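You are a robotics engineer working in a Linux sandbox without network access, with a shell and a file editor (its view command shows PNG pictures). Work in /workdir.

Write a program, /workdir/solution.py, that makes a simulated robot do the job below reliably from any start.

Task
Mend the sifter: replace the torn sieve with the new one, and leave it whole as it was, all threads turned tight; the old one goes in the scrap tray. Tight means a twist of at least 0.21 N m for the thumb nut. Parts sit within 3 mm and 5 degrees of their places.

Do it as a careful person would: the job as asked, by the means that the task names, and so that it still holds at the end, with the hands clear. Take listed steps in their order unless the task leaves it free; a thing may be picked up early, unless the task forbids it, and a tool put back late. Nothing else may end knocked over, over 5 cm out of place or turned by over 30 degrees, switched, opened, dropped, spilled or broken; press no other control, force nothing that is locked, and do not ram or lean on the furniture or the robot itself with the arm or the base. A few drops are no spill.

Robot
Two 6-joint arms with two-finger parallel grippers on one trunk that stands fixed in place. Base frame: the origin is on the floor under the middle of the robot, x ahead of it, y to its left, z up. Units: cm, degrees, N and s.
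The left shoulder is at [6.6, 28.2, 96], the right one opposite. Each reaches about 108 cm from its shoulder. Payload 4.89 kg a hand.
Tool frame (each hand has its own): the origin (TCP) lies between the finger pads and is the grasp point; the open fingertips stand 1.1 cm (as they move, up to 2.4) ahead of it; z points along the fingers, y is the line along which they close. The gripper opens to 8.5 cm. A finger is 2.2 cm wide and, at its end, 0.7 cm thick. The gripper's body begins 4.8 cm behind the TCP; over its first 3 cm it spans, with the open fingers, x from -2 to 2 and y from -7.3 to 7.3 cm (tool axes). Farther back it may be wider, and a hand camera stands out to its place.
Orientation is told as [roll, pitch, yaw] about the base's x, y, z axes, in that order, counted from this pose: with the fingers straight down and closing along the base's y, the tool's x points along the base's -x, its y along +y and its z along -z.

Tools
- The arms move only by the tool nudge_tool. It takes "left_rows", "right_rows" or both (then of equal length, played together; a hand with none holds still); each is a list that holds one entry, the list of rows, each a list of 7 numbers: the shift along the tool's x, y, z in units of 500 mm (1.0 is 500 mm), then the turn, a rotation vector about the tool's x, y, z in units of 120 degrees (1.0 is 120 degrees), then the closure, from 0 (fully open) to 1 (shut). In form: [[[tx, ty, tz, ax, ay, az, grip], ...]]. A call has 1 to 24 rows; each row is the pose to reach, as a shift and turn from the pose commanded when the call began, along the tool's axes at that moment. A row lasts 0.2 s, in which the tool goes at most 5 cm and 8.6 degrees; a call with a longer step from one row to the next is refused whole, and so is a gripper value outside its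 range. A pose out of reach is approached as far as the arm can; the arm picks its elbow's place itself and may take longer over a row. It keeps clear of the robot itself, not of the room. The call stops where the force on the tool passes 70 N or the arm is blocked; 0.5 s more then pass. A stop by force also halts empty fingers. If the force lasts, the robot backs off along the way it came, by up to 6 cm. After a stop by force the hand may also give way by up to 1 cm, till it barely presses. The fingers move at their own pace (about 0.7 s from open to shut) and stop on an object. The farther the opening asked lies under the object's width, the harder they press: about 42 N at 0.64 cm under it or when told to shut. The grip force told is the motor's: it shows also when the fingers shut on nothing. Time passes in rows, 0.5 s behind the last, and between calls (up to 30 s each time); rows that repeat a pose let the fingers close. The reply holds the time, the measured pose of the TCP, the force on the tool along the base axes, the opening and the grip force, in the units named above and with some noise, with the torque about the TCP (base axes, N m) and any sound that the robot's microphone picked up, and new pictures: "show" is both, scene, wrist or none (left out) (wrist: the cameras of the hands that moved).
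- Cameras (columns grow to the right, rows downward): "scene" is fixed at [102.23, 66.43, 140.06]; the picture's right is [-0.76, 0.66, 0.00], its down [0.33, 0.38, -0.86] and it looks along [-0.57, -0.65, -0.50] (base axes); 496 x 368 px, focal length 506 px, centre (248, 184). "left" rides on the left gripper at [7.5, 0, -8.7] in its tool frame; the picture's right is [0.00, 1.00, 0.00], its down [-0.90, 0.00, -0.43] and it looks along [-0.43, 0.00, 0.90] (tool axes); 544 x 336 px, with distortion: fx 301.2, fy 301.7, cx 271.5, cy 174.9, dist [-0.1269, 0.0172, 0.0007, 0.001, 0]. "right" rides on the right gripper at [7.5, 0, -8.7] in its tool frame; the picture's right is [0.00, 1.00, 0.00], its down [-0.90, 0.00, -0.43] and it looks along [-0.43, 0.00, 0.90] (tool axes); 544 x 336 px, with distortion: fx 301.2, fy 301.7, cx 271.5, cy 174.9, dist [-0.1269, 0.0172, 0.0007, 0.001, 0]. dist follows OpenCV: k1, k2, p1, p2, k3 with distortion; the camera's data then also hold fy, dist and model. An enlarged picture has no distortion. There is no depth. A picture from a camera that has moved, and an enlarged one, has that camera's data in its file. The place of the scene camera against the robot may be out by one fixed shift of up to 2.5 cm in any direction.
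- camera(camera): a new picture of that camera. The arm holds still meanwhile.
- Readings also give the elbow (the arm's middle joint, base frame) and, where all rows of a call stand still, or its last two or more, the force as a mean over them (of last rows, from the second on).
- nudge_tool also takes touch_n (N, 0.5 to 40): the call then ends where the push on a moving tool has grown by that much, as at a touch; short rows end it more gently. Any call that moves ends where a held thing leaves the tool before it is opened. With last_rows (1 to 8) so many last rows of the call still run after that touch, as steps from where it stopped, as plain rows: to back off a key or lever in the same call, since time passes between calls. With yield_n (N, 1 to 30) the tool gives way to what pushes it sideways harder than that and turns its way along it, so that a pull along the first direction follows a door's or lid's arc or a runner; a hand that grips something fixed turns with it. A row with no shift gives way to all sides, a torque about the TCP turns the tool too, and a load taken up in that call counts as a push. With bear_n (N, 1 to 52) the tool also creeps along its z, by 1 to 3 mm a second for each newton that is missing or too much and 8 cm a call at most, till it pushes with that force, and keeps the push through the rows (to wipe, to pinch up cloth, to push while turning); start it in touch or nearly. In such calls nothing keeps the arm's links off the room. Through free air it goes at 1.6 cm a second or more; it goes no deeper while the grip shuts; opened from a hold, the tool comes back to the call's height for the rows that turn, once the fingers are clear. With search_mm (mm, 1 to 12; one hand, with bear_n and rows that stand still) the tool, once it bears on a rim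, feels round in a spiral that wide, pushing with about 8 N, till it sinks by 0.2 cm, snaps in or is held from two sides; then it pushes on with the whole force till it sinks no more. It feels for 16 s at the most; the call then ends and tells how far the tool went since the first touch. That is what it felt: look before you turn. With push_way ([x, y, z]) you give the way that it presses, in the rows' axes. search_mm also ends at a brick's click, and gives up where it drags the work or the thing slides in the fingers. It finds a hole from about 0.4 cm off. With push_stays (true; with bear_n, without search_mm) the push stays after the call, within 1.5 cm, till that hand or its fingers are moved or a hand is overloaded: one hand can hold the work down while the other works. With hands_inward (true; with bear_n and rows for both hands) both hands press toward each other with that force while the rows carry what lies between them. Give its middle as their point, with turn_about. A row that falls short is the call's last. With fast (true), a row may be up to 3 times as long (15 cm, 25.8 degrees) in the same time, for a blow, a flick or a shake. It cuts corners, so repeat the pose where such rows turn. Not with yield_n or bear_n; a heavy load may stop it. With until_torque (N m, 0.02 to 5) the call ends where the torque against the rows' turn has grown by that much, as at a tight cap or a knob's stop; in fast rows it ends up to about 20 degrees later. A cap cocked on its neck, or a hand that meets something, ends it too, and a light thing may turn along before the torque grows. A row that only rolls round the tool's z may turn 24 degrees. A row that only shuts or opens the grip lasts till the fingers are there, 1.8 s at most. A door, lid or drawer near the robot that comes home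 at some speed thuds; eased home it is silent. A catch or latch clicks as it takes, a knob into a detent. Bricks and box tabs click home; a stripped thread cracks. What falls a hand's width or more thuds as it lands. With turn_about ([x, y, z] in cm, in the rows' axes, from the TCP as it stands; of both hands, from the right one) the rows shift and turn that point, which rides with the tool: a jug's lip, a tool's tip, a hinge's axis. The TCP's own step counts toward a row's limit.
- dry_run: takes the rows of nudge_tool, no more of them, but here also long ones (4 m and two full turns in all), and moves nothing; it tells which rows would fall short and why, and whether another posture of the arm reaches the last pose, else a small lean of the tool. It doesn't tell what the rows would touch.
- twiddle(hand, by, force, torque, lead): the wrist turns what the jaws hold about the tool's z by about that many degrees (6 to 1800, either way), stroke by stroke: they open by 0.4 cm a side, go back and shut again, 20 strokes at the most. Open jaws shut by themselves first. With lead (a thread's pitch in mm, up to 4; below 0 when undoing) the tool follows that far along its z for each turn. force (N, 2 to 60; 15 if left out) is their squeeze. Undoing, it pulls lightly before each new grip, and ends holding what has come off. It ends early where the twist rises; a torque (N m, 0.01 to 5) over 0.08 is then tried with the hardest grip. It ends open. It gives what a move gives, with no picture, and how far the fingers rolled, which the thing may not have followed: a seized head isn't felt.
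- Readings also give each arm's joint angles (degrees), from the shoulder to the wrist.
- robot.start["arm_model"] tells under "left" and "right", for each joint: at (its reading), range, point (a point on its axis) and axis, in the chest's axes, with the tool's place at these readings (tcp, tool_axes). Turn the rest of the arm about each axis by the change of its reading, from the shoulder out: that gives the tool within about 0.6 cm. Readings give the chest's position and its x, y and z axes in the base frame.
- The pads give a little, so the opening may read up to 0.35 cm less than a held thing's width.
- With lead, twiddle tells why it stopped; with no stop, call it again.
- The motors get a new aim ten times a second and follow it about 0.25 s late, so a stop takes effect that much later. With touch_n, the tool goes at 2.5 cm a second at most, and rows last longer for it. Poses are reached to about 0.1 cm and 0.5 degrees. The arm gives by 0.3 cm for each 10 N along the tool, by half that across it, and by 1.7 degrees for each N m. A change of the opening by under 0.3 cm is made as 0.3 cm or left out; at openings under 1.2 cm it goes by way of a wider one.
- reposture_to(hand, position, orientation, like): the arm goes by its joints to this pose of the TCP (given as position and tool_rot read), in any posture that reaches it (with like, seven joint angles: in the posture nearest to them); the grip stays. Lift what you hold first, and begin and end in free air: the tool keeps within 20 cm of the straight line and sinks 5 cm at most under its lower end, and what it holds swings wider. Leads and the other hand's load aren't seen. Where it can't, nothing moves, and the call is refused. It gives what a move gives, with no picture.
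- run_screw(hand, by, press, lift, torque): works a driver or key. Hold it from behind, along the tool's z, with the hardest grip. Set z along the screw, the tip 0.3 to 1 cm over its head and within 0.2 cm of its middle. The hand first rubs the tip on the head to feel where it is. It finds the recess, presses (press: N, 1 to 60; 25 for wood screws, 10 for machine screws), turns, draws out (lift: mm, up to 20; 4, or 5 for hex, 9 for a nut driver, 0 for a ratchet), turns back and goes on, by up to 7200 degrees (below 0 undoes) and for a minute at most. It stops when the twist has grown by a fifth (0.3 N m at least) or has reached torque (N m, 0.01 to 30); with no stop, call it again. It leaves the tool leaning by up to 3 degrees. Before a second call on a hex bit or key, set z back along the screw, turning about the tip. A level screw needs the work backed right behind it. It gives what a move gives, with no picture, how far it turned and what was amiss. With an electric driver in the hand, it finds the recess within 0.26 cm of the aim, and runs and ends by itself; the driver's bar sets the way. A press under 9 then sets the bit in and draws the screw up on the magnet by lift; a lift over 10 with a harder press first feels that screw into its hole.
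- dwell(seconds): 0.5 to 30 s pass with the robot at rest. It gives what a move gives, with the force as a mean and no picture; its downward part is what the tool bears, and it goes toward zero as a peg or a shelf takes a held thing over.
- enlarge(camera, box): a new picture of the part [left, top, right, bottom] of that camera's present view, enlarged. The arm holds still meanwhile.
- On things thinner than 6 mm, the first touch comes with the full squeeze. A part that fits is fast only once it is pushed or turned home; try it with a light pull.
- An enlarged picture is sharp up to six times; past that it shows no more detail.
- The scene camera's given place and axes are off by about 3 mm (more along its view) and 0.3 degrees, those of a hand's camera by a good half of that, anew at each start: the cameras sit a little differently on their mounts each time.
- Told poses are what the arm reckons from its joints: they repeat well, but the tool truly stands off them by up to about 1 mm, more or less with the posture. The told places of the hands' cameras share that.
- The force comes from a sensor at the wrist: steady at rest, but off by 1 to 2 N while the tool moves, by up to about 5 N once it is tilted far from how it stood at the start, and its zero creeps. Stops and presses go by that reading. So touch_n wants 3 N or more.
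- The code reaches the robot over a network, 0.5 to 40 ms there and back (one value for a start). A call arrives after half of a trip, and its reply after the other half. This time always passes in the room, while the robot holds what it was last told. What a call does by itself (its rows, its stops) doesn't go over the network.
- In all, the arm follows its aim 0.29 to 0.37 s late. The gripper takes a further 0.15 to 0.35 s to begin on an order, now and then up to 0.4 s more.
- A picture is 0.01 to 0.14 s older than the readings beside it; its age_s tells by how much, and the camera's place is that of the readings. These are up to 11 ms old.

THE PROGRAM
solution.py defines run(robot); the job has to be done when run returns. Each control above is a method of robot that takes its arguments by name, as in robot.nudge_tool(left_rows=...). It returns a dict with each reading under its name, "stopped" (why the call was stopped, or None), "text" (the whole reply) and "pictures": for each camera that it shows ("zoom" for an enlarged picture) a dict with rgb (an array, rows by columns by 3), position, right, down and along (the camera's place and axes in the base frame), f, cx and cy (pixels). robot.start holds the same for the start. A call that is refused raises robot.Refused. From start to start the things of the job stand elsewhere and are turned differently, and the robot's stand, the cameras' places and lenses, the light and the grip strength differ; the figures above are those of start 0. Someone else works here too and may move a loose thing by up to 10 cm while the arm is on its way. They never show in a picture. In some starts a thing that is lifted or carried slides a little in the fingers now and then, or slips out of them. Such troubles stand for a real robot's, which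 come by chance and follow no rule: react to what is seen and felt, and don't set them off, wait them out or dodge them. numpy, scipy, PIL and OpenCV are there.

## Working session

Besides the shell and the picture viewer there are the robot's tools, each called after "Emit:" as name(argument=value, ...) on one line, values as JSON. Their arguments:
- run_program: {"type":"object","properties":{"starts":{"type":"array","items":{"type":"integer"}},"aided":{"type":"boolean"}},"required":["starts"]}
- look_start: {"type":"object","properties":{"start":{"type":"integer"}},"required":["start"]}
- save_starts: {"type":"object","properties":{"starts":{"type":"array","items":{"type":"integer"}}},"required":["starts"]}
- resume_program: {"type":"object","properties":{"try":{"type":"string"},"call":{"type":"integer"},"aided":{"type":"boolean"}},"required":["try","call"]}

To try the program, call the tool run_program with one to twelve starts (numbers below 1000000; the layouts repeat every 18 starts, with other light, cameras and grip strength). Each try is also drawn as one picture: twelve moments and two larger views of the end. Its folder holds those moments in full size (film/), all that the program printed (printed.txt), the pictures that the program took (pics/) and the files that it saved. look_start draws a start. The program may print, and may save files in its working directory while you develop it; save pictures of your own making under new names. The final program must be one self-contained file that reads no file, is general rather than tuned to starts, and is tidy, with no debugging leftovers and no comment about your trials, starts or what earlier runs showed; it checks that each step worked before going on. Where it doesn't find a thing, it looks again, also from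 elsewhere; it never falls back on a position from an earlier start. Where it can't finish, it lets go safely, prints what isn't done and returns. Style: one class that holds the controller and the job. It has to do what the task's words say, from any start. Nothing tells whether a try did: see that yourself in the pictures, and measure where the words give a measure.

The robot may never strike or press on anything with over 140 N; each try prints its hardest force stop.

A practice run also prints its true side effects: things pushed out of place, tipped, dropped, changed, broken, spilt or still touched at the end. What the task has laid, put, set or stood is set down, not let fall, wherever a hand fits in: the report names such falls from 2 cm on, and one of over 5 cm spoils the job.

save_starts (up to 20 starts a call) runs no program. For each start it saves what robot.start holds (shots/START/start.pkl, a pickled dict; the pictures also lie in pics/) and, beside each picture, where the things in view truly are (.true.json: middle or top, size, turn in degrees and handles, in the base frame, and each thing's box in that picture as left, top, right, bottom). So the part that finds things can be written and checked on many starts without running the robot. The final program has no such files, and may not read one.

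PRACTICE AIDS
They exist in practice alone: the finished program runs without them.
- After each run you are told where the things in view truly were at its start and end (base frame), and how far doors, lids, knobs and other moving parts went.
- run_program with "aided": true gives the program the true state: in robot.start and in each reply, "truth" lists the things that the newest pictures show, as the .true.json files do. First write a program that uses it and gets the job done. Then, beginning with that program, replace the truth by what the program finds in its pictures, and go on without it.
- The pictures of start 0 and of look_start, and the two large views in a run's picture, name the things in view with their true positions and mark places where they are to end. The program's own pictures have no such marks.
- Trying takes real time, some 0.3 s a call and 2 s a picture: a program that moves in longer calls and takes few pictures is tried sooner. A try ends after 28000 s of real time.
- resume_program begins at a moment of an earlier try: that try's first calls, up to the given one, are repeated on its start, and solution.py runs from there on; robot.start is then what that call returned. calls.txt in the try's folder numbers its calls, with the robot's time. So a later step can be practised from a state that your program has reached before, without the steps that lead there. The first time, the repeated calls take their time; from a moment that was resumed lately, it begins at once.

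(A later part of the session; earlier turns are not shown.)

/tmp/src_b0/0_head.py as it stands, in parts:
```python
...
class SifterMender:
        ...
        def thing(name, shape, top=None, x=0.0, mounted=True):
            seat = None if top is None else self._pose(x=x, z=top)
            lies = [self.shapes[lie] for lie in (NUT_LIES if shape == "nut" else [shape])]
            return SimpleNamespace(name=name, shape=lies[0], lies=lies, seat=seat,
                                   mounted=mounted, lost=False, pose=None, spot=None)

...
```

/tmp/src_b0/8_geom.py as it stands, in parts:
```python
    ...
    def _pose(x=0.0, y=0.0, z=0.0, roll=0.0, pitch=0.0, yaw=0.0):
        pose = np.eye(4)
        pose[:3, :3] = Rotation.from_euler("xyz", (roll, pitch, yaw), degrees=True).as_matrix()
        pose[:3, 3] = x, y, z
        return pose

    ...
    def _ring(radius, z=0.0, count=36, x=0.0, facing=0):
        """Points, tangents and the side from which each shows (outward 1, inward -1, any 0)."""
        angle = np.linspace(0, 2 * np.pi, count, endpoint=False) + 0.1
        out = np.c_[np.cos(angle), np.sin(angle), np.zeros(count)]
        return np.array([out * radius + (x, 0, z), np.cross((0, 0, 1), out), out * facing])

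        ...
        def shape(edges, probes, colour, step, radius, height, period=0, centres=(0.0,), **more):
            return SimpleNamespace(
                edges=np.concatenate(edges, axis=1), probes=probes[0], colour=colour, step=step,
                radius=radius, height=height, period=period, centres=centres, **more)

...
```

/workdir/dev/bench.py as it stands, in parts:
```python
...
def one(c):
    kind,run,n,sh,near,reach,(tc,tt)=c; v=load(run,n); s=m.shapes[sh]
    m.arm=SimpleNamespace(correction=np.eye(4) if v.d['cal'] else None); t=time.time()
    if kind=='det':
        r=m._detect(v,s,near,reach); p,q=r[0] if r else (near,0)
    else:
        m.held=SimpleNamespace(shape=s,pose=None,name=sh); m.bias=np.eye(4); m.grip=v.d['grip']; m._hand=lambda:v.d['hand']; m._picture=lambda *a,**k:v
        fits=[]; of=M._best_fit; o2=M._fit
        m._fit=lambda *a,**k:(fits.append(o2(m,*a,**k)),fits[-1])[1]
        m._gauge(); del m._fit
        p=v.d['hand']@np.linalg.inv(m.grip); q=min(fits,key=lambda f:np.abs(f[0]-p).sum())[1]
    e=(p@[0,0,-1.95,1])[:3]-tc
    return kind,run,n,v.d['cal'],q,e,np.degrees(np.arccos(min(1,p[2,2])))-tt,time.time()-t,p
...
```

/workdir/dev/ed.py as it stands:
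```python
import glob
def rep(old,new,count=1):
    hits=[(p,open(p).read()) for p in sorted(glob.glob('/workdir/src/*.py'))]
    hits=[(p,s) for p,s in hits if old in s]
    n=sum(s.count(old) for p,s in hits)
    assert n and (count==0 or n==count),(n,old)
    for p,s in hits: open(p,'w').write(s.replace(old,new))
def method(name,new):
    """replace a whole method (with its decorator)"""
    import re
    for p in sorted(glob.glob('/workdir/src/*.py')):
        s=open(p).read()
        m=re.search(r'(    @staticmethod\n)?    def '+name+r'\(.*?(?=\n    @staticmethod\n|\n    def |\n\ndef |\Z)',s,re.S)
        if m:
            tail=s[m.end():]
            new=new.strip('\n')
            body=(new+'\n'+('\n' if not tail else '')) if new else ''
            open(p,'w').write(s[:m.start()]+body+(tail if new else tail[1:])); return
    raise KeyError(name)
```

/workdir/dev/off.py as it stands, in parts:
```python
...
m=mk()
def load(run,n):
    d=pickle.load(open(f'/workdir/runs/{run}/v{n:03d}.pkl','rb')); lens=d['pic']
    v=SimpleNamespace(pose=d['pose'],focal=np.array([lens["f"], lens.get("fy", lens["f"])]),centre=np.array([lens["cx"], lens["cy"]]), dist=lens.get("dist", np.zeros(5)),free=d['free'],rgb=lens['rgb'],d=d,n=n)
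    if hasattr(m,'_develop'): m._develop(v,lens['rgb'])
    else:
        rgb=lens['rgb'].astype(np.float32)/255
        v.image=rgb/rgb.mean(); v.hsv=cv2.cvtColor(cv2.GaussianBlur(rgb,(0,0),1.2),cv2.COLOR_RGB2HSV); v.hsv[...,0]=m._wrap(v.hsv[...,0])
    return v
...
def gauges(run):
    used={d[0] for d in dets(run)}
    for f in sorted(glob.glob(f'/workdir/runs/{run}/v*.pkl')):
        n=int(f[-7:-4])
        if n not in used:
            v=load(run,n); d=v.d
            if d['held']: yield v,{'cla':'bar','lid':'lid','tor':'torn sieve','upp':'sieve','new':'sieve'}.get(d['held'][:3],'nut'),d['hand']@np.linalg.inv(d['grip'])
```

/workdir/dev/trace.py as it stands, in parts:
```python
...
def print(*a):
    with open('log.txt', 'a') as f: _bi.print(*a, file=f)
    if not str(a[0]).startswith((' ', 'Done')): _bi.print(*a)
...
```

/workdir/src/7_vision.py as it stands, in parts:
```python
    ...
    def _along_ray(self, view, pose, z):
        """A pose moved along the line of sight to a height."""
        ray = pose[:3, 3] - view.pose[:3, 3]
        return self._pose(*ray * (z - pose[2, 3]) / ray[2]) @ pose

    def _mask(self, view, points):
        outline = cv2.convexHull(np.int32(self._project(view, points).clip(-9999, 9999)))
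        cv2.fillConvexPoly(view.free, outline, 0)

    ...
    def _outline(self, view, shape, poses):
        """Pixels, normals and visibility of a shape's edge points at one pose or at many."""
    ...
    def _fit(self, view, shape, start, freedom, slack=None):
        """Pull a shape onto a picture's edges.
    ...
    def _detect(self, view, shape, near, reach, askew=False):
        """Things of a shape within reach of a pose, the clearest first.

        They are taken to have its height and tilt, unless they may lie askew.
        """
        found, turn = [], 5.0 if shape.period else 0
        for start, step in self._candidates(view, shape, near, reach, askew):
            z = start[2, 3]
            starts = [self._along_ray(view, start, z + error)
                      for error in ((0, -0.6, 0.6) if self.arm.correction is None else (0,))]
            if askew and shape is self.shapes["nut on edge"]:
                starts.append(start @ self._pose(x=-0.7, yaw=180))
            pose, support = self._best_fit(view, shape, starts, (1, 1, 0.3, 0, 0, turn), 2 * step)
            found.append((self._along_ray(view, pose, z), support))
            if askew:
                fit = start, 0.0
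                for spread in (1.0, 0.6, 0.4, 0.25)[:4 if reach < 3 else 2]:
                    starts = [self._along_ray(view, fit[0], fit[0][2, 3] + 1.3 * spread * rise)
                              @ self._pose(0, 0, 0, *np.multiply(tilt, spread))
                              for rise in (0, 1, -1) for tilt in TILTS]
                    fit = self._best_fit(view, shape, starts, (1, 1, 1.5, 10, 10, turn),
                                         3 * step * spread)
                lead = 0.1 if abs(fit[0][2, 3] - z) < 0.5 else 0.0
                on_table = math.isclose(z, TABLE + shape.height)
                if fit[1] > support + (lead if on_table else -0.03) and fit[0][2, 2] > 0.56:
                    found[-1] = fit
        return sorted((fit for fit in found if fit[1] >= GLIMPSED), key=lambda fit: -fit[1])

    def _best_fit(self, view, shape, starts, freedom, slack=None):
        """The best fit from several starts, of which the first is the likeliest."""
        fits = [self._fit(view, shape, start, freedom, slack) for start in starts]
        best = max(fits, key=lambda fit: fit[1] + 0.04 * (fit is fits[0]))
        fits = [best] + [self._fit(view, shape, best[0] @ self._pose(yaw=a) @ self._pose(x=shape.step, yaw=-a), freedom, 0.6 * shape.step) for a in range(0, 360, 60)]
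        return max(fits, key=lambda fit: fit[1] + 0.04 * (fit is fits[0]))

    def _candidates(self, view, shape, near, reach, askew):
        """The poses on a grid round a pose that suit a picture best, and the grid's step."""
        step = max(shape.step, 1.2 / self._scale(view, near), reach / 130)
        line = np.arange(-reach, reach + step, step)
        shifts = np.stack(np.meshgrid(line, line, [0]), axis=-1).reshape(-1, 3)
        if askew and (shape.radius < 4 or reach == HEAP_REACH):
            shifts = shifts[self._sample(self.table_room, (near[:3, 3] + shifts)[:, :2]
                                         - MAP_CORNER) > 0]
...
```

```bash
cd /workdir && python - <<'EOF'
import re,glob,numpy as np,collections
D=collections.defaultdict(list); G=collections.defaultdict(list)
for f in glob.glob('runs/033*/log.txt')+glob.glob('runs/036*/log.txt')+glob.glob('runs/025*/log.txt'):
    for l in open(f):
        if 'GAUGE' in l:
            nm=l.split('GAUGE ')[1].split(' <')[0].split()[-1]; q=re.search(r'q([\d.]+)/([\d.]+)',l)
            if 'bias' in l: D[nm].append([float(q.group(1))]+[abs(float(x)) for x in re.findall(r'-?\d+\.\d+',l.split('bias')[1])])
            else: G[nm].append(float(q.group(2)))
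for k,v in D.items():
    v=np.array(v); print(k,len(v),'q',np.sort(v[:,0])[:5],'later',np.sort(G[k])[:6]); print('   bias p50',np.round(np.percentile(v[:,1:],50,0),2),'p95',np.round(np.percentile(v[:,1:],95,0),2),'max',v[:,1:].max(0))
EOF
sed -n '/CK .* put on the clamp bar/,/Done: put on the clamp/p' runs/036_start3020/log.txt | grep -v "detect(view.. bar " | cut -c1-170; python - <<'EOF'
import pickle
T=pickle.load(open(f'/workdir/runs/036_start3020/trace.pkl','rb'))['truth']
for c,t,tr in T:
    if c in (345,349,355,356,358,360,371,373,384,386,410,412): print(c,[(x['name'][:5],x['centre'],x['yaw'],x['tilt']) for x in tr if 'centre' in x and any(n in x['name'] for n in ('clamp','stand'))],t['left_position'],t['right_position'])
EOF
```

```text
bar 63 q [0.54 0.78 0.8  0.83 0.85] later [0.65 0.74 0.8  0.83 0.86 0.86]
   bias p50 [0.08 0.   0.11 0.1  0.5  0.  ] p95 [0.15 0.   0.2  0.5  0.9  0.  ] max [0.23 0.01 0.32 0.6  2.1  0.  ]
lid 61 q [0.83 0.84 0.84 0.85 0.85] later [0.8  0.81 0.82 0.82 0.83 0.83]
   bias p50 [0.05 0.   0.06 0.3  0.2  0.  ] p95 [0.16 0.   0.22 0.8  0.7  0.  ] max [0.21 0.01 0.27 0.9  0.9  0.  ]
sieve 131 q [0.57 0.62 0.68 0.74 0.75] later [0.71 0.72 0.75 0.75 0.75 0.78]
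   bias p50 [0.05 0.03 0.06 0.2  0.2  0.  ] p95 [0.15 0.09 0.18 0.7  0.5  0.  ] max [0.31 0.2  0.48 1.9  5.3  0.2 ]
nut 61 q [0.43 0.95 0.96 0.96 0.98] later [0.82 0.82 0.83 0.85 0.85 0.88]
   bias p50 [0.07 0.   0.1  0.4  0.2  0.  ] p95 [0.12 0.   0.16 0.7  0.7  0.  ] max [0.19 0.   0.25 0.9  1.   0.  ]
  CK 339 put on the clamp bar
   627.8 c343 lower(<78.85 31.03 78.70|0.0 0.0 -30.3>) -> 0.01 <78.84 30.99 78.71|0.1 0.3 -30.3> F[-0.1, 0.6, 0.0] T-0.01 w4.56/0
   629.2 c344 close_on(clamp bar 2.15) -> None <78.83 30.98 78.71|0.5 0.0 -30.3> F[-0.2, -0.1, -0.1] T-0.01 w2.60/18
   629.2 GAUGE clamp bar <-0.17 -0.04 -0.01|-0.5 -0.0 -0.0> q1.00/1.00 w2.60 v85 bias<-0.23 0.01 0.32|-0.6 0.2 -0.0>
   635.7 c348 lift() -> None <78.81 31.01 100.39|0.6 -0.2 -30.3> F[-0.9, 1.4, -0.9] T0.0 w2.60/18
   640.5 c351 detect(view86 bare rod <76.91 18.73 96.00|0.0 0.0 -86.2> 1.50 False) -> ((<77.02 18.71 96.00|0.0 0.0 -86.2>,0.90)) 
   643.0 c353 detect(view87 bare rod <77.97 2.77 96.00|0.0 0.0 -86.2> 1.50 False) -> ((<77.99 2.79 96.00|0.0 0.0 -86.2>,0.90)) 
   643.0 c353 set_stand(<77.51 10.75 0.00|0.0 0.0 -86.5>) -> None 
   645.1 GAUGE clamp bar <0.10 -0.04 -0.12|-0.1 0.7 -0.2> q1.00/1.00 w2.60 v88 
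   650.4 c358 lower(<77.58 10.70 96.53|0.6 -0.7 -86.3> 3.10 1.20) -> 2.41 <77.56 10.64 98.94|0.7 -0.8 -86.6> F[-0.5, 0.6, 0.7] T-0.01 w2.60/18
   652.0 GAUGE clamp bar <-0.04 0.03 -0.05|-0.1 0.6 -0.1> q1.00/1.00 w2.60 v89 
   652.0 c360 set_down(<77.51 10.75 95.10|0.0 0.0 -86.5> 2.30) -> 2.45 <77.54 10.65 98.94|0.7 -0.8 -86.6> F[-0.7, 0.8, 0.8] T-0.02 w2.60/19
Trying again to put on the clamp bar: the clamp bar does not go home
   656.2 c364 detect(view90 bare rod <77.02 18.73 96.00|0.0 0.0 -86.5> 1.50 False) -> ((<77.03 18.73 96.00|0.0 0.0 -86.5>,0.92)) 
   658.5 c366 detect(view91 bare rod <77.99 2.76 96.00|0.0 0.0 -86.5> 1.50 False) -> ((<78.00 2.77 96.00|0.0 0.0 -86.5>,0.90)) 
   658.5 c366 set_stand(<77.51 10.75 0.00|0.0 0.0 -86.5>) -> None 
   660.6 GAUGE clamp bar <0.07 -0.00 -0.00|-0.1 -0.0 0.1> q1.00/1.00 w2.60 v92 
   665.9 c371 lower(<77.54 10.74 96.59|0.7 -1.3 -86.3> 3.10 1.20) -> 2.33 <77.60 10.67 98.92|0.6 -0.9 -86.6> F[0.1, 0.4, 1.1] T0.0 w2.60/19
   667.6 GAUGE clamp bar <-0.04 -0.00 0.01|-0.1 0.3 0.0> q1.00/1.00 w2.60 v93 
   667.6 c373 set_down(<77.51 10.75 95.10|0.0 0.0 -86.5> 2.30) -> 2.47 <77.59 10.67 98.92|0.6 -0.9 -86.6> F[-0.2, 0.5, 1.1] T0.0 w2.60/19
Trying again to put on the clamp bar: the clamp bar does not go home
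   671.3 GAUGE clamp bar <-0.06 0.02 -0.00|0.0 0.2 -0.0> q0.96/0.96 w2.60 v94 
   684.4 c379 lower(<79.09 30.97 78.88|0.8 -1.7 -29.8> 0.80 1.20) -> 0.09 <79.10 31.03 78.97|0.7 -1.7 -29.7> F[-0.3, 1.0, 0.8] T0.0 w2.60/18
   684.4 GAUGE clamp bar <0.03 0.01 -0.10|0.1 0.1 0.0> q0.95/0.95 w2.60 v95 
   684.4 c380 set_down(<79.00 31.00 77.40|0.0 0.0 -30.0>) -> 0.02 <79.10 31.03 78.97|0.7 -1.7 -29.7> F[-0.3, 1.0, 0.8] T0.0 w2.60/18
   688.7 c383 release() -> None <79.08 31.01 86.49|0.7 -1.8 -29.7> F[-0.2, 1.0, -0.6] T-0.01 w3.96/0
   688.7 c384 confirm(clamp bar <79.00 31.00 77.40|0.0 0.0 -30.0> 1.50) -> None 
   695.8 c388 lower(<79.11 31.00 78.70|0.0 0.0 -30.0>) -> -0.07 <79.17 30.99 78.63|0.1 0.2 -29.7> F[-0.7, 0.7, 0.1] T0.0 w4.64/0
   697.9 c389 close_on(clamp bar 2.15) -> None <79.17 30.99 78.62|0.1 0.2 -29.7> F[-0.9, 0.3, 0.0] T0.0 w2.60/18
   697.9 GAUGE clamp bar <-0.18 -0.05 0.08|-0.1 -0.2 -0.2> q1.00/1.00 w2.60 v98 bias<-0.23 0.01 0.32|-0.1 -0.0 0.0>
   704.3 c393 lift() -> None <79.10 31.04 100.30|0.1 0.1 -29.7> F[0.2, 0.7, -1.6] T-0.02 w2.60/19
   709.4 c396 detect(view99 bare rod <77.03 18.74 96.00|0.0 0.0 -86.5> 1.50 False) -> ((<77.00 18.71 96.00|0.0 0.0 -86.5>,0.92)) 
   711.6 c398 detect(view100 bare rod <78.00 2.76 96.00|0.0 0.0 -86.5> 1.50 False) -> ((<77.97 2.80 96.00|0.0 0.0 -86.5>,0.90)) 
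   711.6 c398 set_stand(<77.48 10.75 0.00|0.0 0.0 -86.5>) -> None 
   713.8 GAUGE clamp bar <0.06 -0.03 -0.19|0.2 -0.2 -0.0> q1.00/1.00 w2.60 v101 
   719.0 c403 lower(<77.57 10.63 96.51|-0.1 0.4 -86.3> 3.10 1.20) -> 2.34 <77.60 10.60 98.85|-0.2 0.4 -86.0> F[-0.4, 0.6, 0.2] T-0.02 w2.60/19
   720.7 GAUGE clamp bar <-0.01 0.01 -0.00|-0.0 0.5 -0.1> q1.00/1.00 w2.60 v102 
   720.7 c405 set_down(<77.48 10.75 95.10|0.0 0.0 -86.5> 2.30) -> 2.42 <77.59 10.60 98.85|-0.2 0.4 -86.0> F[-0.6, 0.5, 1.2] T0.01 w2.60/18
Trying again to put on the clamp bar: the clamp bar does not go home
   725.1 c409 detect(view103 bare rod <76.99 18.74 96.00|0.0 0.0 -86.5> 1.50 False) -> ((<77.00 18.72 96.00|0.0 0.0 -86.5>,0.93)) 
   727.6 c411 detect(view104 bare rod <77.97 2.77 96.00|0.0 0.0 -86.5> 1.50 False) -> ((<78.01 2.78 96.00|0.0 0.0 -86.5>,0.92)) 
   727.6 c411 set_stand(<77.51 10.75 0.00|0.0 0.0 -86.4>) -> None 
   729.8 GAUGE clamp bar <0.06 0.00 -0.00|-0.1 -0.1 -0.1> q1.00/1.00 w2.60 v105 
   735.2 c416 lower(<77.57 10.68 96.52|0.1 0.1 -86.0> 3.10 1.20) -> 2.21 <77.61 10.76 98.73|0.4 0.4 -86.0> F[0.1, 1.5, -0.6] T-0.03 w2.60/19
   742.4 GAUGE clamp bar <-0.05 -0.02 -0.04|0.0 -0.3 -0.0> q0.95/0.95 w2.60 v106 
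   742.4 c419 set_down(<77.51 10.75 95.10|0.0 0.0 -86.4> 2.30) -> 0.16 <77.59 10.72 96.67|0.2 0.1 -86.3> F[-1.5, 4.7, 0.9] T-0.02 w2.60/18
   746.5 c422 release() -> None <77.61 10.68 100.26|0.3 0.0 -86.3> F[0.5, 0.7, 0.2] T-0.01 w3.96/0
   746.5 c423 detect(view107 bar <77.51 10.75 95.10|0.0 0.0 -86.4> 1.50 False) -> ((<77.53 10.73 95.10|0.0 0.0 -86.7>,0.94),(<77.59 9.74 95.10|0.0 0.0 -86.7>,0.64),(<77.4
   746.5 c423 confirm(clamp bar <77.51 10.75 95.10|0.0 0.0 -86.4> 0.30) -> None 
Done: put on the clamp barTraceback (most recent call last):
  File "<stdin>", line 4, in <module>
KeyError: 'left_position'
```

```bash
cd /workdir && python - <<'EOF'
import re,glob,numpy as np,collections,pickle
for d in sorted(glob.glob('runs/033*')+glob.glob('runs/036*')):
    D=collections.defaultdict(list); cal=[]
    for l in open(d+'/log.txt'):
        if 'calibrate(' in l: cal.append(l.split('calibrate(')[1].split(')')[0].split()[-1]+' '+l.split('None')[1].strip().split()[-4] )
        if 'GAUGE' in l and 'bias' in l:
            nm=l.split('GAUGE ')[1].split(' <')[0].split()[-1]; n=int(re.search(r' v(\d+)',l).group(1))
            arm=pickle.load(open(f'{d}/v{n:03d}.pkl','rb'))['arm'][0]
            b=[float(x) for x in re.findall(r'-?\d+\.\d+',l.split('bias')[1])]; g=[float(x) for x in re.findall(r'-?\d+\.\d+',l.split('<')[1])]
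            D[arm+nm[0]].append(b[2] if nm!='bar' else (b[2],g[0]))
    print(d[-4:],' '.join('%s%s'%(k,np.round(np.median(v,0),2)) for k,v in sorted(D.items())),cal)
EOF
```

```text
3000 lb[ 0.14 -0.04] ll0.12 ln-0.08 ls0.09 rs0.08 ['nut 0.277', 'sieve 0.331']
3001 lb[0.2 0. ] ll0.15 ln-0.02 ls0.14 rs0.03 ['nut 0.061', 'sieve 0.082']
3002 lb[ 0.08 -0.02] ll0.0 ln-0.14 ls0.05 rs0.07 ['nut 0.184', 'sieve -0.098']
3003 lb[0.03 0.04] ll-0.05 ln-0.15 ls0.02 rs0.08 ['nut -0.097', 'sieve 0.186']
3004 lb[ 0.17 -0.08] ll0.16 ln-0.04 ls0.18 rs-0.06 ['nut 0.204', 'sieve 0.081']
3005 lb[ 0.2  -0.05] ll0.1 ln0.0 ls0.16 rn-0.01 rs0.0 ['nut 0.089', 'nut 0.248']
3006 lb[0.1  0.01] ll0.07 ln-0.12 ls0.03 ['nut -0.201']
3007 lb[ 0.12 -0.1 ] ll0.01 ln-0.1 ls0.08 rs0.06 ['nut 0.11', 'sieve 0.179']
3008 lb[0.07 0.04] ll-0.06 ln-0.1 ls0.04 ['nut -0.218']
3009 lb[ 0.12 -0.05] ll0.14 ln-0.06 ls0.08 ['nut -0.156']
3010 lb[ 0.07 -0.02] ['nut 0.075']
3011 lb[ 0.14 -0.06] ll0.04 ln-0.06 ls0.11 rs0.08 ['nut -0.083', 'sieve 0.044']
3010 lb[ 0.05 -0.09] ll-0.08 ln-0.17 ls-0.01 ['nut 0.031']
3012 lb[ 0.16 -0.04] ll0.11 ln-0.02 ls0.11 rs-0.01 ['nut -0.216', 'sieve -0.068']
3013 lb[-0.04 -0.06] ll-0.18 ln-0.24 ls-0.06 rs-0.18 ['nut -0.024', 'sieve 0.024']
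3014 lb[ 0.15 -0.06] ll0.04 ln-0.03 ls0.09 ['nut -0.032']
3015 lb[0.12 0.1 ] ll0.12 ln-0.1 ls0.06 rs0.12 ['nut 0.015', 'sieve 0.063']
3016 lb[ 0.09 -0.08] ll0.1 ln-0.1 ls0.08 ['nut -0.08']
3017 lb[ 0.1  -0.02] ll0.12 ln-0.13 ls0.07 rn-0.07 rs0.09 ['nut 0.134', 'nut 0.402']
3018 lb[-0.04  0.06] ll-0.11 ls-0.16 rs0.02 ['nut -0.282', 'sieve 0.102']
3019 lb[0.12 0.03] ll0.18 ln-0.12 ls0.04 rs0.04 ['nut -0.044', 'sieve -0.02']
3020 lb[ 0.32 -0.17] ll0.11 ln-0.02 ls0.19 rs0.01 ['nut -0.23', 'sieve 0.181']
3021 lb[0.06 0.04] ll-0.01 ln-0.14 ls0.04 rs0.02 ['nut 0.097', 'sieve 0.451']
3022 lb[ 0.12 -0.08] ll0.18 ln-0.1 ls0.03 rs0.1 ['nut 0.321', 'sieve 0.209']
```

```bash
cd /workdir && cat > /tmp/e.py <<'EOF'
import sys; sys.path.insert(0,'/workdir/dev')
from ed import *
method('_best_fit','''
    def _best_fit(self, view, shape, starts, freedom, slack=None):
        """The best fit from several starts, of which the first is the likeliest.

        A middling fit may have caught on a neighbouring edge, so it is shaken a little.
        """
        def best(fits):
            return max(fits, key=lambda fit: fit[1] + 0.04 * (fit is fits[0]))

        fit = best([self._fit(view, shape, start, freedom, slack) for start in starts])
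        shakes = self._ring(shape.step, count=6)[0] if 0.4 < fit[1] < 0.88 else []
        return best([fit] + [self._fit(view, shape, fit[0] @ self._pose(*shake), freedom,
                                       0.6 * shape.step) for shake in shakes])
''')
rep('''    def _mask(self, view, points):''','''    def _at_known_height(self, view, shape, pose, z):
        """A fitted pose moved to a height, along the line of sight to what shows of the thing."""
        shown = self._outline(view, shape, pose)[2]
        middle = self._pose(*shape.edges[0][shown].sum(0) / max(shown.sum(), 1))
        return self._along_ray(view, pose @ middle, (pose @ middle - pose)[2, 3] + z) @ inv(middle)

    def _mask(self, view, points):''')
rep('found.append((self._along_ray(view, pose, z), support))','found.append((self._at_known_height(view, shape, pose, z), support))')
EOF
python /tmp/e.py; cat > /tmp/barx.py <<'EOF'
import sys; sys.path.insert(0,'/workdir/dev')
from off import *
import re
E=[]
for d in sorted(glob.glob('/workdir/runs/033*')+glob.glob('/workdir/runs/036*')+glob.glob('/workdir/runs/025*')):
    run=os.path.basename(d); rest={int(re.search(r' v(\d+)',l).group(1)) for l in open(d+'/log.txt') if 'GAUGE' in l and 'bias' in l}
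    for v,sh,p in gauges(run):
        if v.n not in rest: continue
        s=m.shapes[sh]; pose,q=m._best_fit(v,s,[p],(0.3, 0.1, 0.3, 1.5, 3.0, 1.0))
        c=[np.array(x['centre']) for x in v.d['truth'] if 'centre' in x and np.linalg.norm(np.array(x['centre'])-p[:3,3]+(0,0,s.height/2))<.8 and 'stand' not in x['name']]
        if q<.76 or not c or not v.d['cal']: continue
        ax=v.d['hand'][:2,:2].T
        E.append((sh,[*ax@(x[:2,3]-c[0][:2])],) if 0 else (sh,np.array([ax@(x[:2,3]-c[0][:2]) for x in (p,m._along_ray(v,pose,p[2,3]),m._at_known_height(v,s,pose,p[2,3]))])))
for k in ('bar','nut','lid','sieve','torn sieve'):
    e=np.array([x[1] for x in E if x[0]==k]); print(k,len(e),'x mean',e[:,:,0].mean(0).round(3),'rms',np.sqrt((e[:,:,0]**2).mean(0)).round(3),'y rms',np.sqrt((e[:,:,1]**2).mean(0)).round(3))
EOF
python /tmp/barx.py; python dev/bench.py c | grep -v "^   "
```

```text
bar 62 x mean [-0.047 -0.115 -0.066] rms [0.089 0.142 0.095] y rms [0.048 0.066 0.066]
nut 59 x mean [-0.006 -0.006 -0.009] rms [0.077 0.074 0.073] y rms [0.057 0.06  0.06 ]
lid 61 x mean [-0.051 -0.092 -0.081] rms [0.09  0.112 0.103] y rms [0.052 0.075 0.076]
sieve 96 x mean [-0.021 -0.058 -0.045] rms [0.065 0.103 0.092] y rms [0.087 0.09  0.096]
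torn sieve 34 x mean [-0.016 -0.036 -0.028] rms [0.062 0.097 0.087] y rms [0.08  0.084 0.088]
det 365 q [0.77 0.82 0.9  0.93] xy [0.1  0.17 0.21 0.32] z [0.05 0.05 0.15 0.15] tilt [0. 1. 1. 1.] 0.05s
gauge 393 q [0.78 0.8  0.86 0.89] xy [0.1  0.18 0.23 0.66] z [0.06 0.16 0.24 0.52] tilt [0.37 0.71 1.58 5.62] 0.08s
```

```bash
cd /workdir && wc -l src/*.py && cat src/0_head.py src/1_job.py
```

```text
  106 src/0_head.py
  136 src/1_job.py
  116 src/2_threads.py
  120 src/3_handling.py
  230 src/4_finding.py
  217 src/5_planning.py
   69 src/6_motion.py
  243 src/7_vision.py
  107 src/8_geom.py
 1344 total
"""Mend the sifter: take it apart, scrap the torn sieve and rebuild it with the new one.

Lengths are in cm and angles in degrees. Poses are 4 x 4 matrices in the base frame. A part's
origin is the middle of its top. A hand's origin is its TCP, with z from the fingers up to the
wrist, y along the closing line and x away from the camera. A grip is the hand's pose in the
frame of the part. One arm works at a time while the other waits at its side.
"""
import itertools
import math
from types import SimpleNamespace

import cv2
import numpy as np
from numpy.linalg import inv, norm
from scipy.optimize import least_squares
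from scipy.spatial.transform import Rotation

# The robot.
TOOL_AXES = np.diag([-1.0, 1.0, -1.0, 1.0])
UPPER_ARM, FOREARM, ARM_OFFSET, WRIST_LINK, HAND_LENGTH = 42.5, 39.2, 13.3, 10.0, 24.2
WRIST_RANGE = 168.0
EASY_REACH = 86.0
FULL_OPENING = 8.5
FINGERTIP, FINGER_WIDTH = 2.5, 2.2
PINCH = 1.8

# The sifter, and the table that it stands on.
TABLE = 76.0
ROD_OFFSET = 8.0
ROD_TOP = TABLE + 20.0
NUT_TOP = TABLE + 20.7
BAR_TOP = TABLE + 19.1
LID_TOP = TABLE + 17.7
TOP_RIM = TABLE + 15.3
SIEVE_STEP = 3.2
TRAY_FLOOR = TABLE + 0.4
THREAD_PITCH = 0.125
THREAD_TURNS = 6.2
SEAT_TORQUE, TIGHT_TORQUE = 0.12, 0.34

# The ways that a dropped nut may lie, each a quarter turn on from the one before.
NUT_LIES = ("nut", "nut on edge", "upturned nut")

# Colours as lowest and highest hue, saturation and value.
GREY = ((-180, 0.0, 0.1), (180, 0.25, 1.0))
DULL = ((-180, 0.0, 0.2), (180, 0.45, 1.0))
PALE = ((15, 0.1, 0.45), (65, 0.6, 1.0))
RED = ((-25, 0.25, 0.2), (14, 1.0, 1.0))
WOOD = ((15, 0.3, 0.12), (45, 0.9, 1.0))

# The share of a thing's outline that a picture has to bear out.
GLIMPSED, CLEARLY_SEEN, BEYOND_DOUBT = 0.55, 0.65, 0.76

# The rolls and pitches from which a thing that may lie askew is fitted.
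TILTS = ((0, 0), (15, 0), (-15, 0), (0, 15), (0, -15))

# How far round the sifter, and round where it fell, a thing may lie propped up on another.
HEAP_REACH = 10

# The map of the table: its corner and its size, in cells of 1 cm.
MAP_CORNER, MAP_SIZE = (10, -90), (120, 180)


class SifterMender:
    """Controls both arms and does the job.

    A step that is worth another go raises InterruptedError; RuntimeError ends the job.
    """

    def __init__(self, robot):
        self.robot = robot
        self.state = robot.start
        self.shapes = self._make_shapes()
        self.arms = [self._make_arm("left", 1), self._make_arm("right", -1)]
        self.arm = self.arms[1]
        self.held = self.grip = self.bias = None
        self.stand = self.table_room = None
        self.snags = []

        def thing(name, shape, top=None, x=0.0, mounted=True):
            seat = None if top is None else self._pose(x=x, z=top)
            lies = [self.shapes[lie] for lie in (NUT_LIES if shape == "nut" else [shape])]
            return SimpleNamespace(name=name, shape=lies[0], lies=lies, seat=seat,
                                   mounted=mounted, lost=False, pose=None, spot=None)

        self.nuts = [thing("first nut", "nut", NUT_TOP, -ROD_OFFSET),
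                     thing("second nut", "nut", NUT_TOP, ROD_OFFSET)]
        self.bar = thing("clamp bar", "bar", BAR_TOP)
        self.lid = thing("lid", "lid", LID_TOP)
        self.upper = thing("upper sieve", "sieve", TOP_RIM)
        self.torn = thing("torn sieve", "torn sieve", TOP_RIM - SIEVE_STEP)
        self.lower = thing("lower sieve", "sieve", TOP_RIM - 2 * SIEVE_STEP)
        self.new = thing("new sieve", "sieve", TOP_RIM - SIEVE_STEP, mounted=False)
        self.tray = thing("scrap tray", "tray", mounted=False)
        self.things = [*self.nuts, self.bar, self.lid, self.upper, self.torn, self.new,
                       self.lower, self.tray]

    def _make_arm(self, name, side):
        start, chest = self.state, np.array(self.state["chest axes"]).T
        hand = self._pose(*start[f"{name}_position"], *start[f"{name}_tool_rot"])
        base = start["chest position"] + chest @ start["arm_model"][name]["point"][0]
        return SimpleNamespace(
            name=name, side=side, base=base, opening=FULL_OPENING, lens=start["pictures"][name],
            mount=inv(hand) @ self._camera_pose(start["pictures"][name]), correction=None,
            home=self._pose(*base + (36, 6 * side, 24)))

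    # ---- The job

    def run(self):
        covers = [self.bar, self.lid, self.upper]
        steps = [("find the sifter, the new sieve and the tray", self._survey)]
        steps += [(f"unscrew the {nut.name}", self._unscrew, nut) for nut in self.nuts]
        steps += [(f"take off the {part.name}", self._park, part) for part in covers]
        steps += [("put the torn sieve in the tray", self._scrap)]
        steps += [(f"put on the {part.name}", self._mount, part)
                  for part in (self.new, *covers[::-1])]
        steps += [(f"screw the {nut.name} tight", self._screw_on, nut) for nut in self.nuts]
        try:
            while steps:
                self._attempt(*steps[0])
                print("Done:", steps.pop(0)[0])
        except (RuntimeError, InterruptedError, self.robot.Refused) as error:
            print(f"Giving up: {error}. Not done:", "; ".join(step[0] for step in steps))
        self._withdraw()

    def _attempt(self, title, step, *arguments):
        """Do a step, going on from wherever a mishap has left the part."""
        for attempt in range(1, 13):
            try:
                for thing in self.things:
                    if thing.lost:
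                        self._search(thing)
                if self.held and attempt % 3 == 0:
                    self._park(self.held)
                return step(*arguments)
            except InterruptedError as error:
                print(f"Trying again to {title}: {error}")
        raise RuntimeError(f"could not {title}")

    def _withdraw(self):
        """Set down whatever is still held and take the hand clear."""
        for action in (lambda: self._park(self.held), self._release):
            try:
                if self.held:
                    action()
            except (RuntimeError, InterruptedError, self.robot.Refused) as error:
                print("While letting go:", error)
        try:
            self._travel(self.arm.home)
        except (InterruptedError, self.robot.Refused) as error:
            print("While withdrawing:", error)

    def _survey(self):
        """Find the things of the job, map the bare table and set aside a spot for each part."""
        wanted = [(self.nuts[0].shape, NUT_TOP)]
        wanted += [(thing.shape, TABLE + thing.shape.height) for thing in (self.new, self.tray)]
        views, found = [], [[], [], []]
        for arm in self.arms:
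            self._use(arm)
            for view in self._sweep():
                views.append(view)
                for sightings, (shape, z) in zip(found, wanted):
                    sightings += self._detect(view, shape, self._centre_of(view, z), 35)
            stand = self._pair(found[0], found[0])
            if stand is not None and all(found):
                break
        else:
            raise InterruptedError("something is not in sight")
        self._set_stand(stand)
        self.new.pose, self.tray.pose = (max(seen, key=lambda s: s[1])[0] for seen in found[1:])
        self._map_table(views)
        if not self._plan(self.torn, self._tray_places(), self._choices(self.torn)):
            self._reserve(self.torn, self.arms)
        for nut in self.nuts:
            self._reserve(nut, [self._plan_turning(nut).arm])
        for part in (self.bar, self.upper, self.lid):
            self._reserve(part, [self._nearest_arm(part)])

    def _park(self, part):
        """Set a part down on its spot on the table."""
        if part.spot is None:
            self._reserve(part, [self.arm if self.held else self._nearest_arm(part)])
        spot = self._at_height(part.spot, TABLE + part.shape.height)
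        places = self._turns(spot, part.lies[0].period)
        self._fetch(part, places, self._choices(part), relay=False)
        score, place = self._easiest(self.arm, part, self.grip, places)
        if score == -math.inf or self._set_down(place) > 1.0:
            self._block(part)
            raise InterruptedError(f"the spot for the {part.name} is not free")
        self._release()
        self._confirm(part, place, 1.5)

    def _scrap(self):
        torn, tray = self.torn, self.tray
        self._fetch(torn, self._tray_places(), self._choices(torn))
        self._sight(tray, 5.0)
        score, place = self._easiest(self.arm, torn, self.grip, self._tray_places())
        if score == -math.inf or self._set_down(place) > 0.8:
            raise InterruptedError("the sieve does not reach the floor of the tray")
        self._release()
        torn.spot = None
        self._confirm(torn, place, 1.5)

    def _tray_places(self):
        return self._turns(self._at_height(self.tray.pose, TRAY_FLOOR + self.torn.shape.height), 0)

    def _mount(self, part):
        """Nest a sieve or the lid in the sieve below, or pass the bar over the rods."""
        self._fetch(part, [self.stand @ part.seat], self._choices(part, 8))
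        self._travel(self._hover(self.stand @ part.seat @ self.grip))
        if part is self.bar:
            self._sight_stand()
            place, lead_in = self.stand @ part.seat, ROD_TOP - LID_TOP
        else:
            below = self._top_part()
            self._sight(below)
            place, lead_in = self._at_height(below.pose, part.seat[2, 3]), 0.7
        if self._set_down(place, lead_in) > 0.48:
            raise InterruptedError(f"the {part.name} does not go home")
        self._release()
        self._confirm(part, place, 0.3)
        part.mounted, part.spot = True, None

    def _unscrew(self, nut):
        if nut.mounted:
            work = self._plan_turning(nut)
            self._surround(nut, work, work.low)
            self._run_off(nut, work)
        self._park(nut)

    def _screw_on(self, nut):
        work = self._plan_turning(nut)
        if nut.mounted:
            self._surround(nut, work, work.high)
        else:
            self._start_thread(nut, work)
        tight = self._run_on(nut, work)
        self._release()
        if not tight:
            self._unscrew(nut)
            raise InterruptedError(f"the {nut.name} does not tighten on the bar")
```

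```bash
cd /workdir && cat src/2_threads.py src/3_handling.py
```

```text
    # ---- Threads

    def _surround(self, nut, work, yaw):
        """Bring the open fingers round a nut on its rod."""
        self._use(work.arm)
        for _ in range(3):
            nut.pose = self._with_yaw(nut.pose, yaw)
            if self._reach_for(nut, work.grip):
                return
        raise InterruptedError(f"the {nut.name} keeps moving")

    def _start_thread(self, nut, work):
        """Set a nut on its rod and give it the first turn."""
        if nut.shape is not nut.lies[0]:
            self._tip_over(nut)
            raise InterruptedError(f"the {nut.name} had to be turned over")
        mouth = NUT_TOP + THREAD_TURNS * THREAD_PITCH
        place = self._with_yaw(self._at_height(self.stand @ nut.seat, mouth), work.high)
        self._fetch(nut, [place], [(work.arm, work.grip)])
        self._travel(self._hover(place @ self.grip))
        rod = self._inspect(*self._rod_mark(nut))
        if rod is None:
            self._sight_stand()
            raise InterruptedError("the stand has moved")
        place[:2, 3] = rod[:2, 3]
        unloaded = self._weigh()
        if abs(self._set_down(place)) > 0.45:
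            raise InterruptedError(f"the {nut.name} does not rest on its rod")
        nut.pose = place
        self._turn(nut, work, -work.span, 14)
        if not self._is_caught(unloaded):
            raise InterruptedError(f"the {nut.name} has not caught the thread")
        self.held, nut.mounted, nut.spot = None, True, None

    def _run_off(self, nut, work):
        """Undo a nut stroke by stroke, until it comes away with a light pull."""
        unloaded = self._weigh()
        self._close_on(nut, 0.0)
        for _ in range(math.ceil((THREAD_TURNS + 2) * 360 / work.span)):
            self._turn(nut, work, work.span)
            if not self._is_caught(unloaded):
                self._take(nut, work.grip)
                return self._lift()
            self._regrip(nut, work, work.low, nut.shape.squeeze)
        self._release()
        raise InterruptedError(f"the {nut.name} does not come off")

    def _run_on(self, nut, work):
        """Run a nut down its thread, slowly over the last turn. Tells if it is tight on the bar."""
        while (to_go := (nut.pose[2, 3] - NUT_TOP) / THREAD_PITCH * 360) > -720:
            self._regrip(nut, work, work.high, nut.shape.squeeze)
            angle, rate = (min(work.span, to_go - 200), 23) if to_go > 260 else (work.span, 6)
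            if (self._turn(nut, work, -angle, rate, until_torque=SEAT_TORQUE)
                    and all(self._tighten(nut, work) for _ in range(2))):
                return nut.pose[2, 3] < NUT_TOP + 0.28
        return False

    def _tighten(self, nut, work):
        """Twist a nut slowly with a new, hard grip. Tells if it stands the full torque."""
        self._regrip(nut, work, min(self._yaw_within(work) + 60, work.high), 0.0)
        preload = np.clip(self._reading("ft_torque")[2], -0.15, 0.05)
        return self._turn(nut, work, -47, 2, until_torque=float(TIGHT_TORQUE - preload))

    def _turn(self, nut, work, angle, rate=23, loaded=True, **options):
        """Turn the hand about a nut's axis. Tells if the twist stopped it.

        With the nut in the fingers, the hand follows the thread and applies the trim.
        """
        grip = self.grip if self.held else work.grip
        if not np.allclose(grip[:2, 2:], 0):
            rate = min(rate, 8)
        hand, lead = self._hand(), loaded * THREAD_PITCH / 360
        trim = loaded * work.trim @ hand[:3, :3] / work.span
        stopped = self._play(
            [self._pose(*trim * abs(a)) @ inv(grip) @ self._pose(z=lead * a, yaw=a) @ grip
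             for a in np.linspace(0, angle, int(abs(angle) // rate) + 2)[1:]], **options)
        if stopped and "torque" not in stopped:
            self._release()
            raise InterruptedError(stopped)
        sign, change = math.copysign(1, angle), self._values(self._hand()) - self._values(hand)
        nut.pose = self._pose(z=lead * sign * ((sign * change[5] + 15) % 360 - 15)) @ nut.pose
        return bool(stopped)

    def _regrip(self, nut, work, yaw, opening):
        """Take a new grip on a nut on its rod, at another yaw.

        The stand slides easily, so what the last stroke has dragged it by is trimmed off the next.
        """
        self._set_opening(nut.shape.width + 1.3)
        self._turn(nut, work, yaw - self._yaw_within(work), loaded=False)
        seen = self._observe(nut.shape, nut.pose, 0.7)
        if seen is not None:
            drift = seen[:3, 3] - nut.pose[:3, 3]
            work.trim = (work.trim - 0.7 * drift).clip(-0.4, 0.4)
            self._set_stand(self._pose(*drift) @ self.stand)
            nut.pose = seen
        self._follow([self._with_yaw(nut.pose, yaw) @ work.grip])
        self._close_on(nut, opening)

    def _yaw_within(self, work):
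        middle = (work.low + work.high) / 2
        return middle + self._wrap(self._values(self._hand())[5] - middle)

    def _is_caught(self, unloaded):
        """Whether the thread holds the gripped nut against a light pull."""
        for _ in range(3):
            self._follow([self._pose(z=0.15) @ self._hand()], hold=3)
            if self._reading("mean force")[2] < unloaded - 3.0:
                return True
        return False

    def _weigh(self):
        """The upward force that the wrist reads at rest."""
        self._play([np.eye(4)] * 3)
        return self._reading("mean force")[2]

    # ---- Picking up and setting down

    def _fetch(self, part, places, choices, relay=True):
        """Pick a part up so that it can be set down at one of the places."""
        for _ in range(5):
            if self.held is part:
                return
            plan = self._plan(part, places, choices)
            if plan is None and relay:
                self._reserve(part, self.arms)
                self._park(part)
            elif plan is None:
                self._block(part)
                part.lost = not part.mounted
                raise InterruptedError(f"no grip suits the {part.name} and its spot")
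            else:
                arm, grip, part.pose = plan
                self._use(arm)
                if self._reach_for(part, grip):
                    self._close_on(part, part.shape.squeeze)
                    self._take(part, grip)
                    self._gauge(resting=part.mounted or math.isclose(
                        part.pose[2, 3], TABLE + part.shape.height))
                    self._lift()
        if self.held is not part:
            raise InterruptedError(f"the {part.name} is not where it was seen")

    def _take(self, part, grip):
        self.held, self.grip, self.bias = part, grip, np.eye(4)

    def _tip_over(self, nut):
        """Turn a nut that does not lie upright by a quarter turn, and set it down so."""
        before = nut.shape
        after = nut.lies[[lie is before for lie in nut.lies].index(True) - 1]
        quarter = after.lie @ inv(before.lie)
        self._reserve(nut, [self._nearest_arm(nut)])
        spot = self._at_height(nut.spot, TABLE + after.height)
        places = [place @ quarter for place in self._turns(spot, 0)]
        self._fetch(nut, places, [(arm, self._make_grip(before, lean, yaw)) for arm in self.arms
                                  for lean, yaw in ((55, 0), (35, 180))])
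        nut.shape, self.grip, self.bias = after, quarter @ self.grip, np.eye(4)
        self._attempt(f"turn the {nut.name} over", self._park, nut)
        if nut.shape is nut.lies[0]:
            self._examine(nut, nut.shape, nut.pose)

    def _reach_for(self, part, grip):
        """Bring the open fingers round a part. False if it turns out to be elsewhere."""
        if self.arm.correction is None:
            self._calibrate(part)
        self._travel(self._hover(part.pose @ grip), part.shape.opening + (part.pose[2, 2] < 0.95))
        self._sight(part, from_here=True)
        hand, goal = self._hand(), part.pose @ grip
        if self._apart(hand, goal) > 1.0 or norm((hand - goal)[:3, :3]) > 0.3:
            return False
        if self._lower(goal) > 0.25:
            self._back_off(part, goal, f"the fingers do not get round the {part.name}")
        return True

    def _close_on(self, part, opening):
        self._set_opening(opening)
        if not self._grips(part):
            self._back_off(part, self._hand(), f"the fingers have missed the {part.name}")

    def _back_off(self, part, hand, reason):
        """Leave a grip that has failed. It is avoided from now on, and a loose part sought anew."""
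        self.snags.append(hand)
        part.lost = not part.mounted
        self._release()
        raise InterruptedError(reason)

    def _grips(self, part):
        width, nominal = self._reading("grip_width"), part.shape.width
        return self._reading("grip_force") > 5 and max(0.15, nominal - 0.5) < width < nominal + 0.6

    def _lift(self):
        """Draw the held part straight up, and leave it if it sticks."""
        part, start = self.held, self._hand()
        clear = self._at_height(start, min(start[2, 3] + 3.0, self._hover(start)[2, 3]))
        if self._follow([clear], 1.0, hold=0, touch_n=12):
            self._follow([start])
            self._release()
            raise InterruptedError(f"the {part.name} sticks")
        part.mounted = False
        self._travel(self._hover(self._hand()))

    def _set_down(self, place, lead_in=0.0):
        """Lower the held part on to a place until it bears. Returns how far above it stays."""
        self._travel(self._hover(place @ self.grip))
        self._gauge()
        goal = place @ self.grip
        if self._ease(self.arm, goal, self.held) == -math.inf:
            raise InterruptedError(f"the {self.held.name} lies too askew in the fingers")
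        self._travel(self._hover(goal))
        if self._lower(goal, lead_in + 0.8, 1.2) > 0.2 and lead_in:
            self._follow([self._pose(z=-0.5) @ goal], 0.1, hold=0, touch_n=7)
        self._gauge()
        rim = self._ring(self.held.shape.radius + max(self.held.shape.centres))[0]
        return self._apply(self._hand() @ inv(self.grip), rim)[:, 2].max() - place[2, 3]

    def _lower(self, goal, slow=0.4, beyond=0.0):
        """Go straight down to a pose or past it, but only until something is felt."""
        if self._apart(self._hand(), goal) > 4.0:
            raise InterruptedError("the arm has fallen short")
        for z, step, force in ((slow, 2.0, 6), (-beyond, 0.12, 4)):
            above = self._at_height(goal, self._hand()[2, 3])
            if self._follow([above, self._pose(z=z) @ goal], step, hold=0, touch_n=force):
                break
        return self._hand()[2, 3] - goal[2, 3]

    def _release(self):
        """Open the fingers a little and rise clear."""
        part, self.held = self.held, None
        if part:
            part.pose = self._resting(self._hand() @ inv(self.grip))
        self._set_opening(min(FULL_OPENING, self._reading("grip_width") + 1.3))
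        self._travel(self._hover(self._hand()))

    def _resting(self, pose):
        return self._with_yaw(pose, self._values(pose)[5])
```

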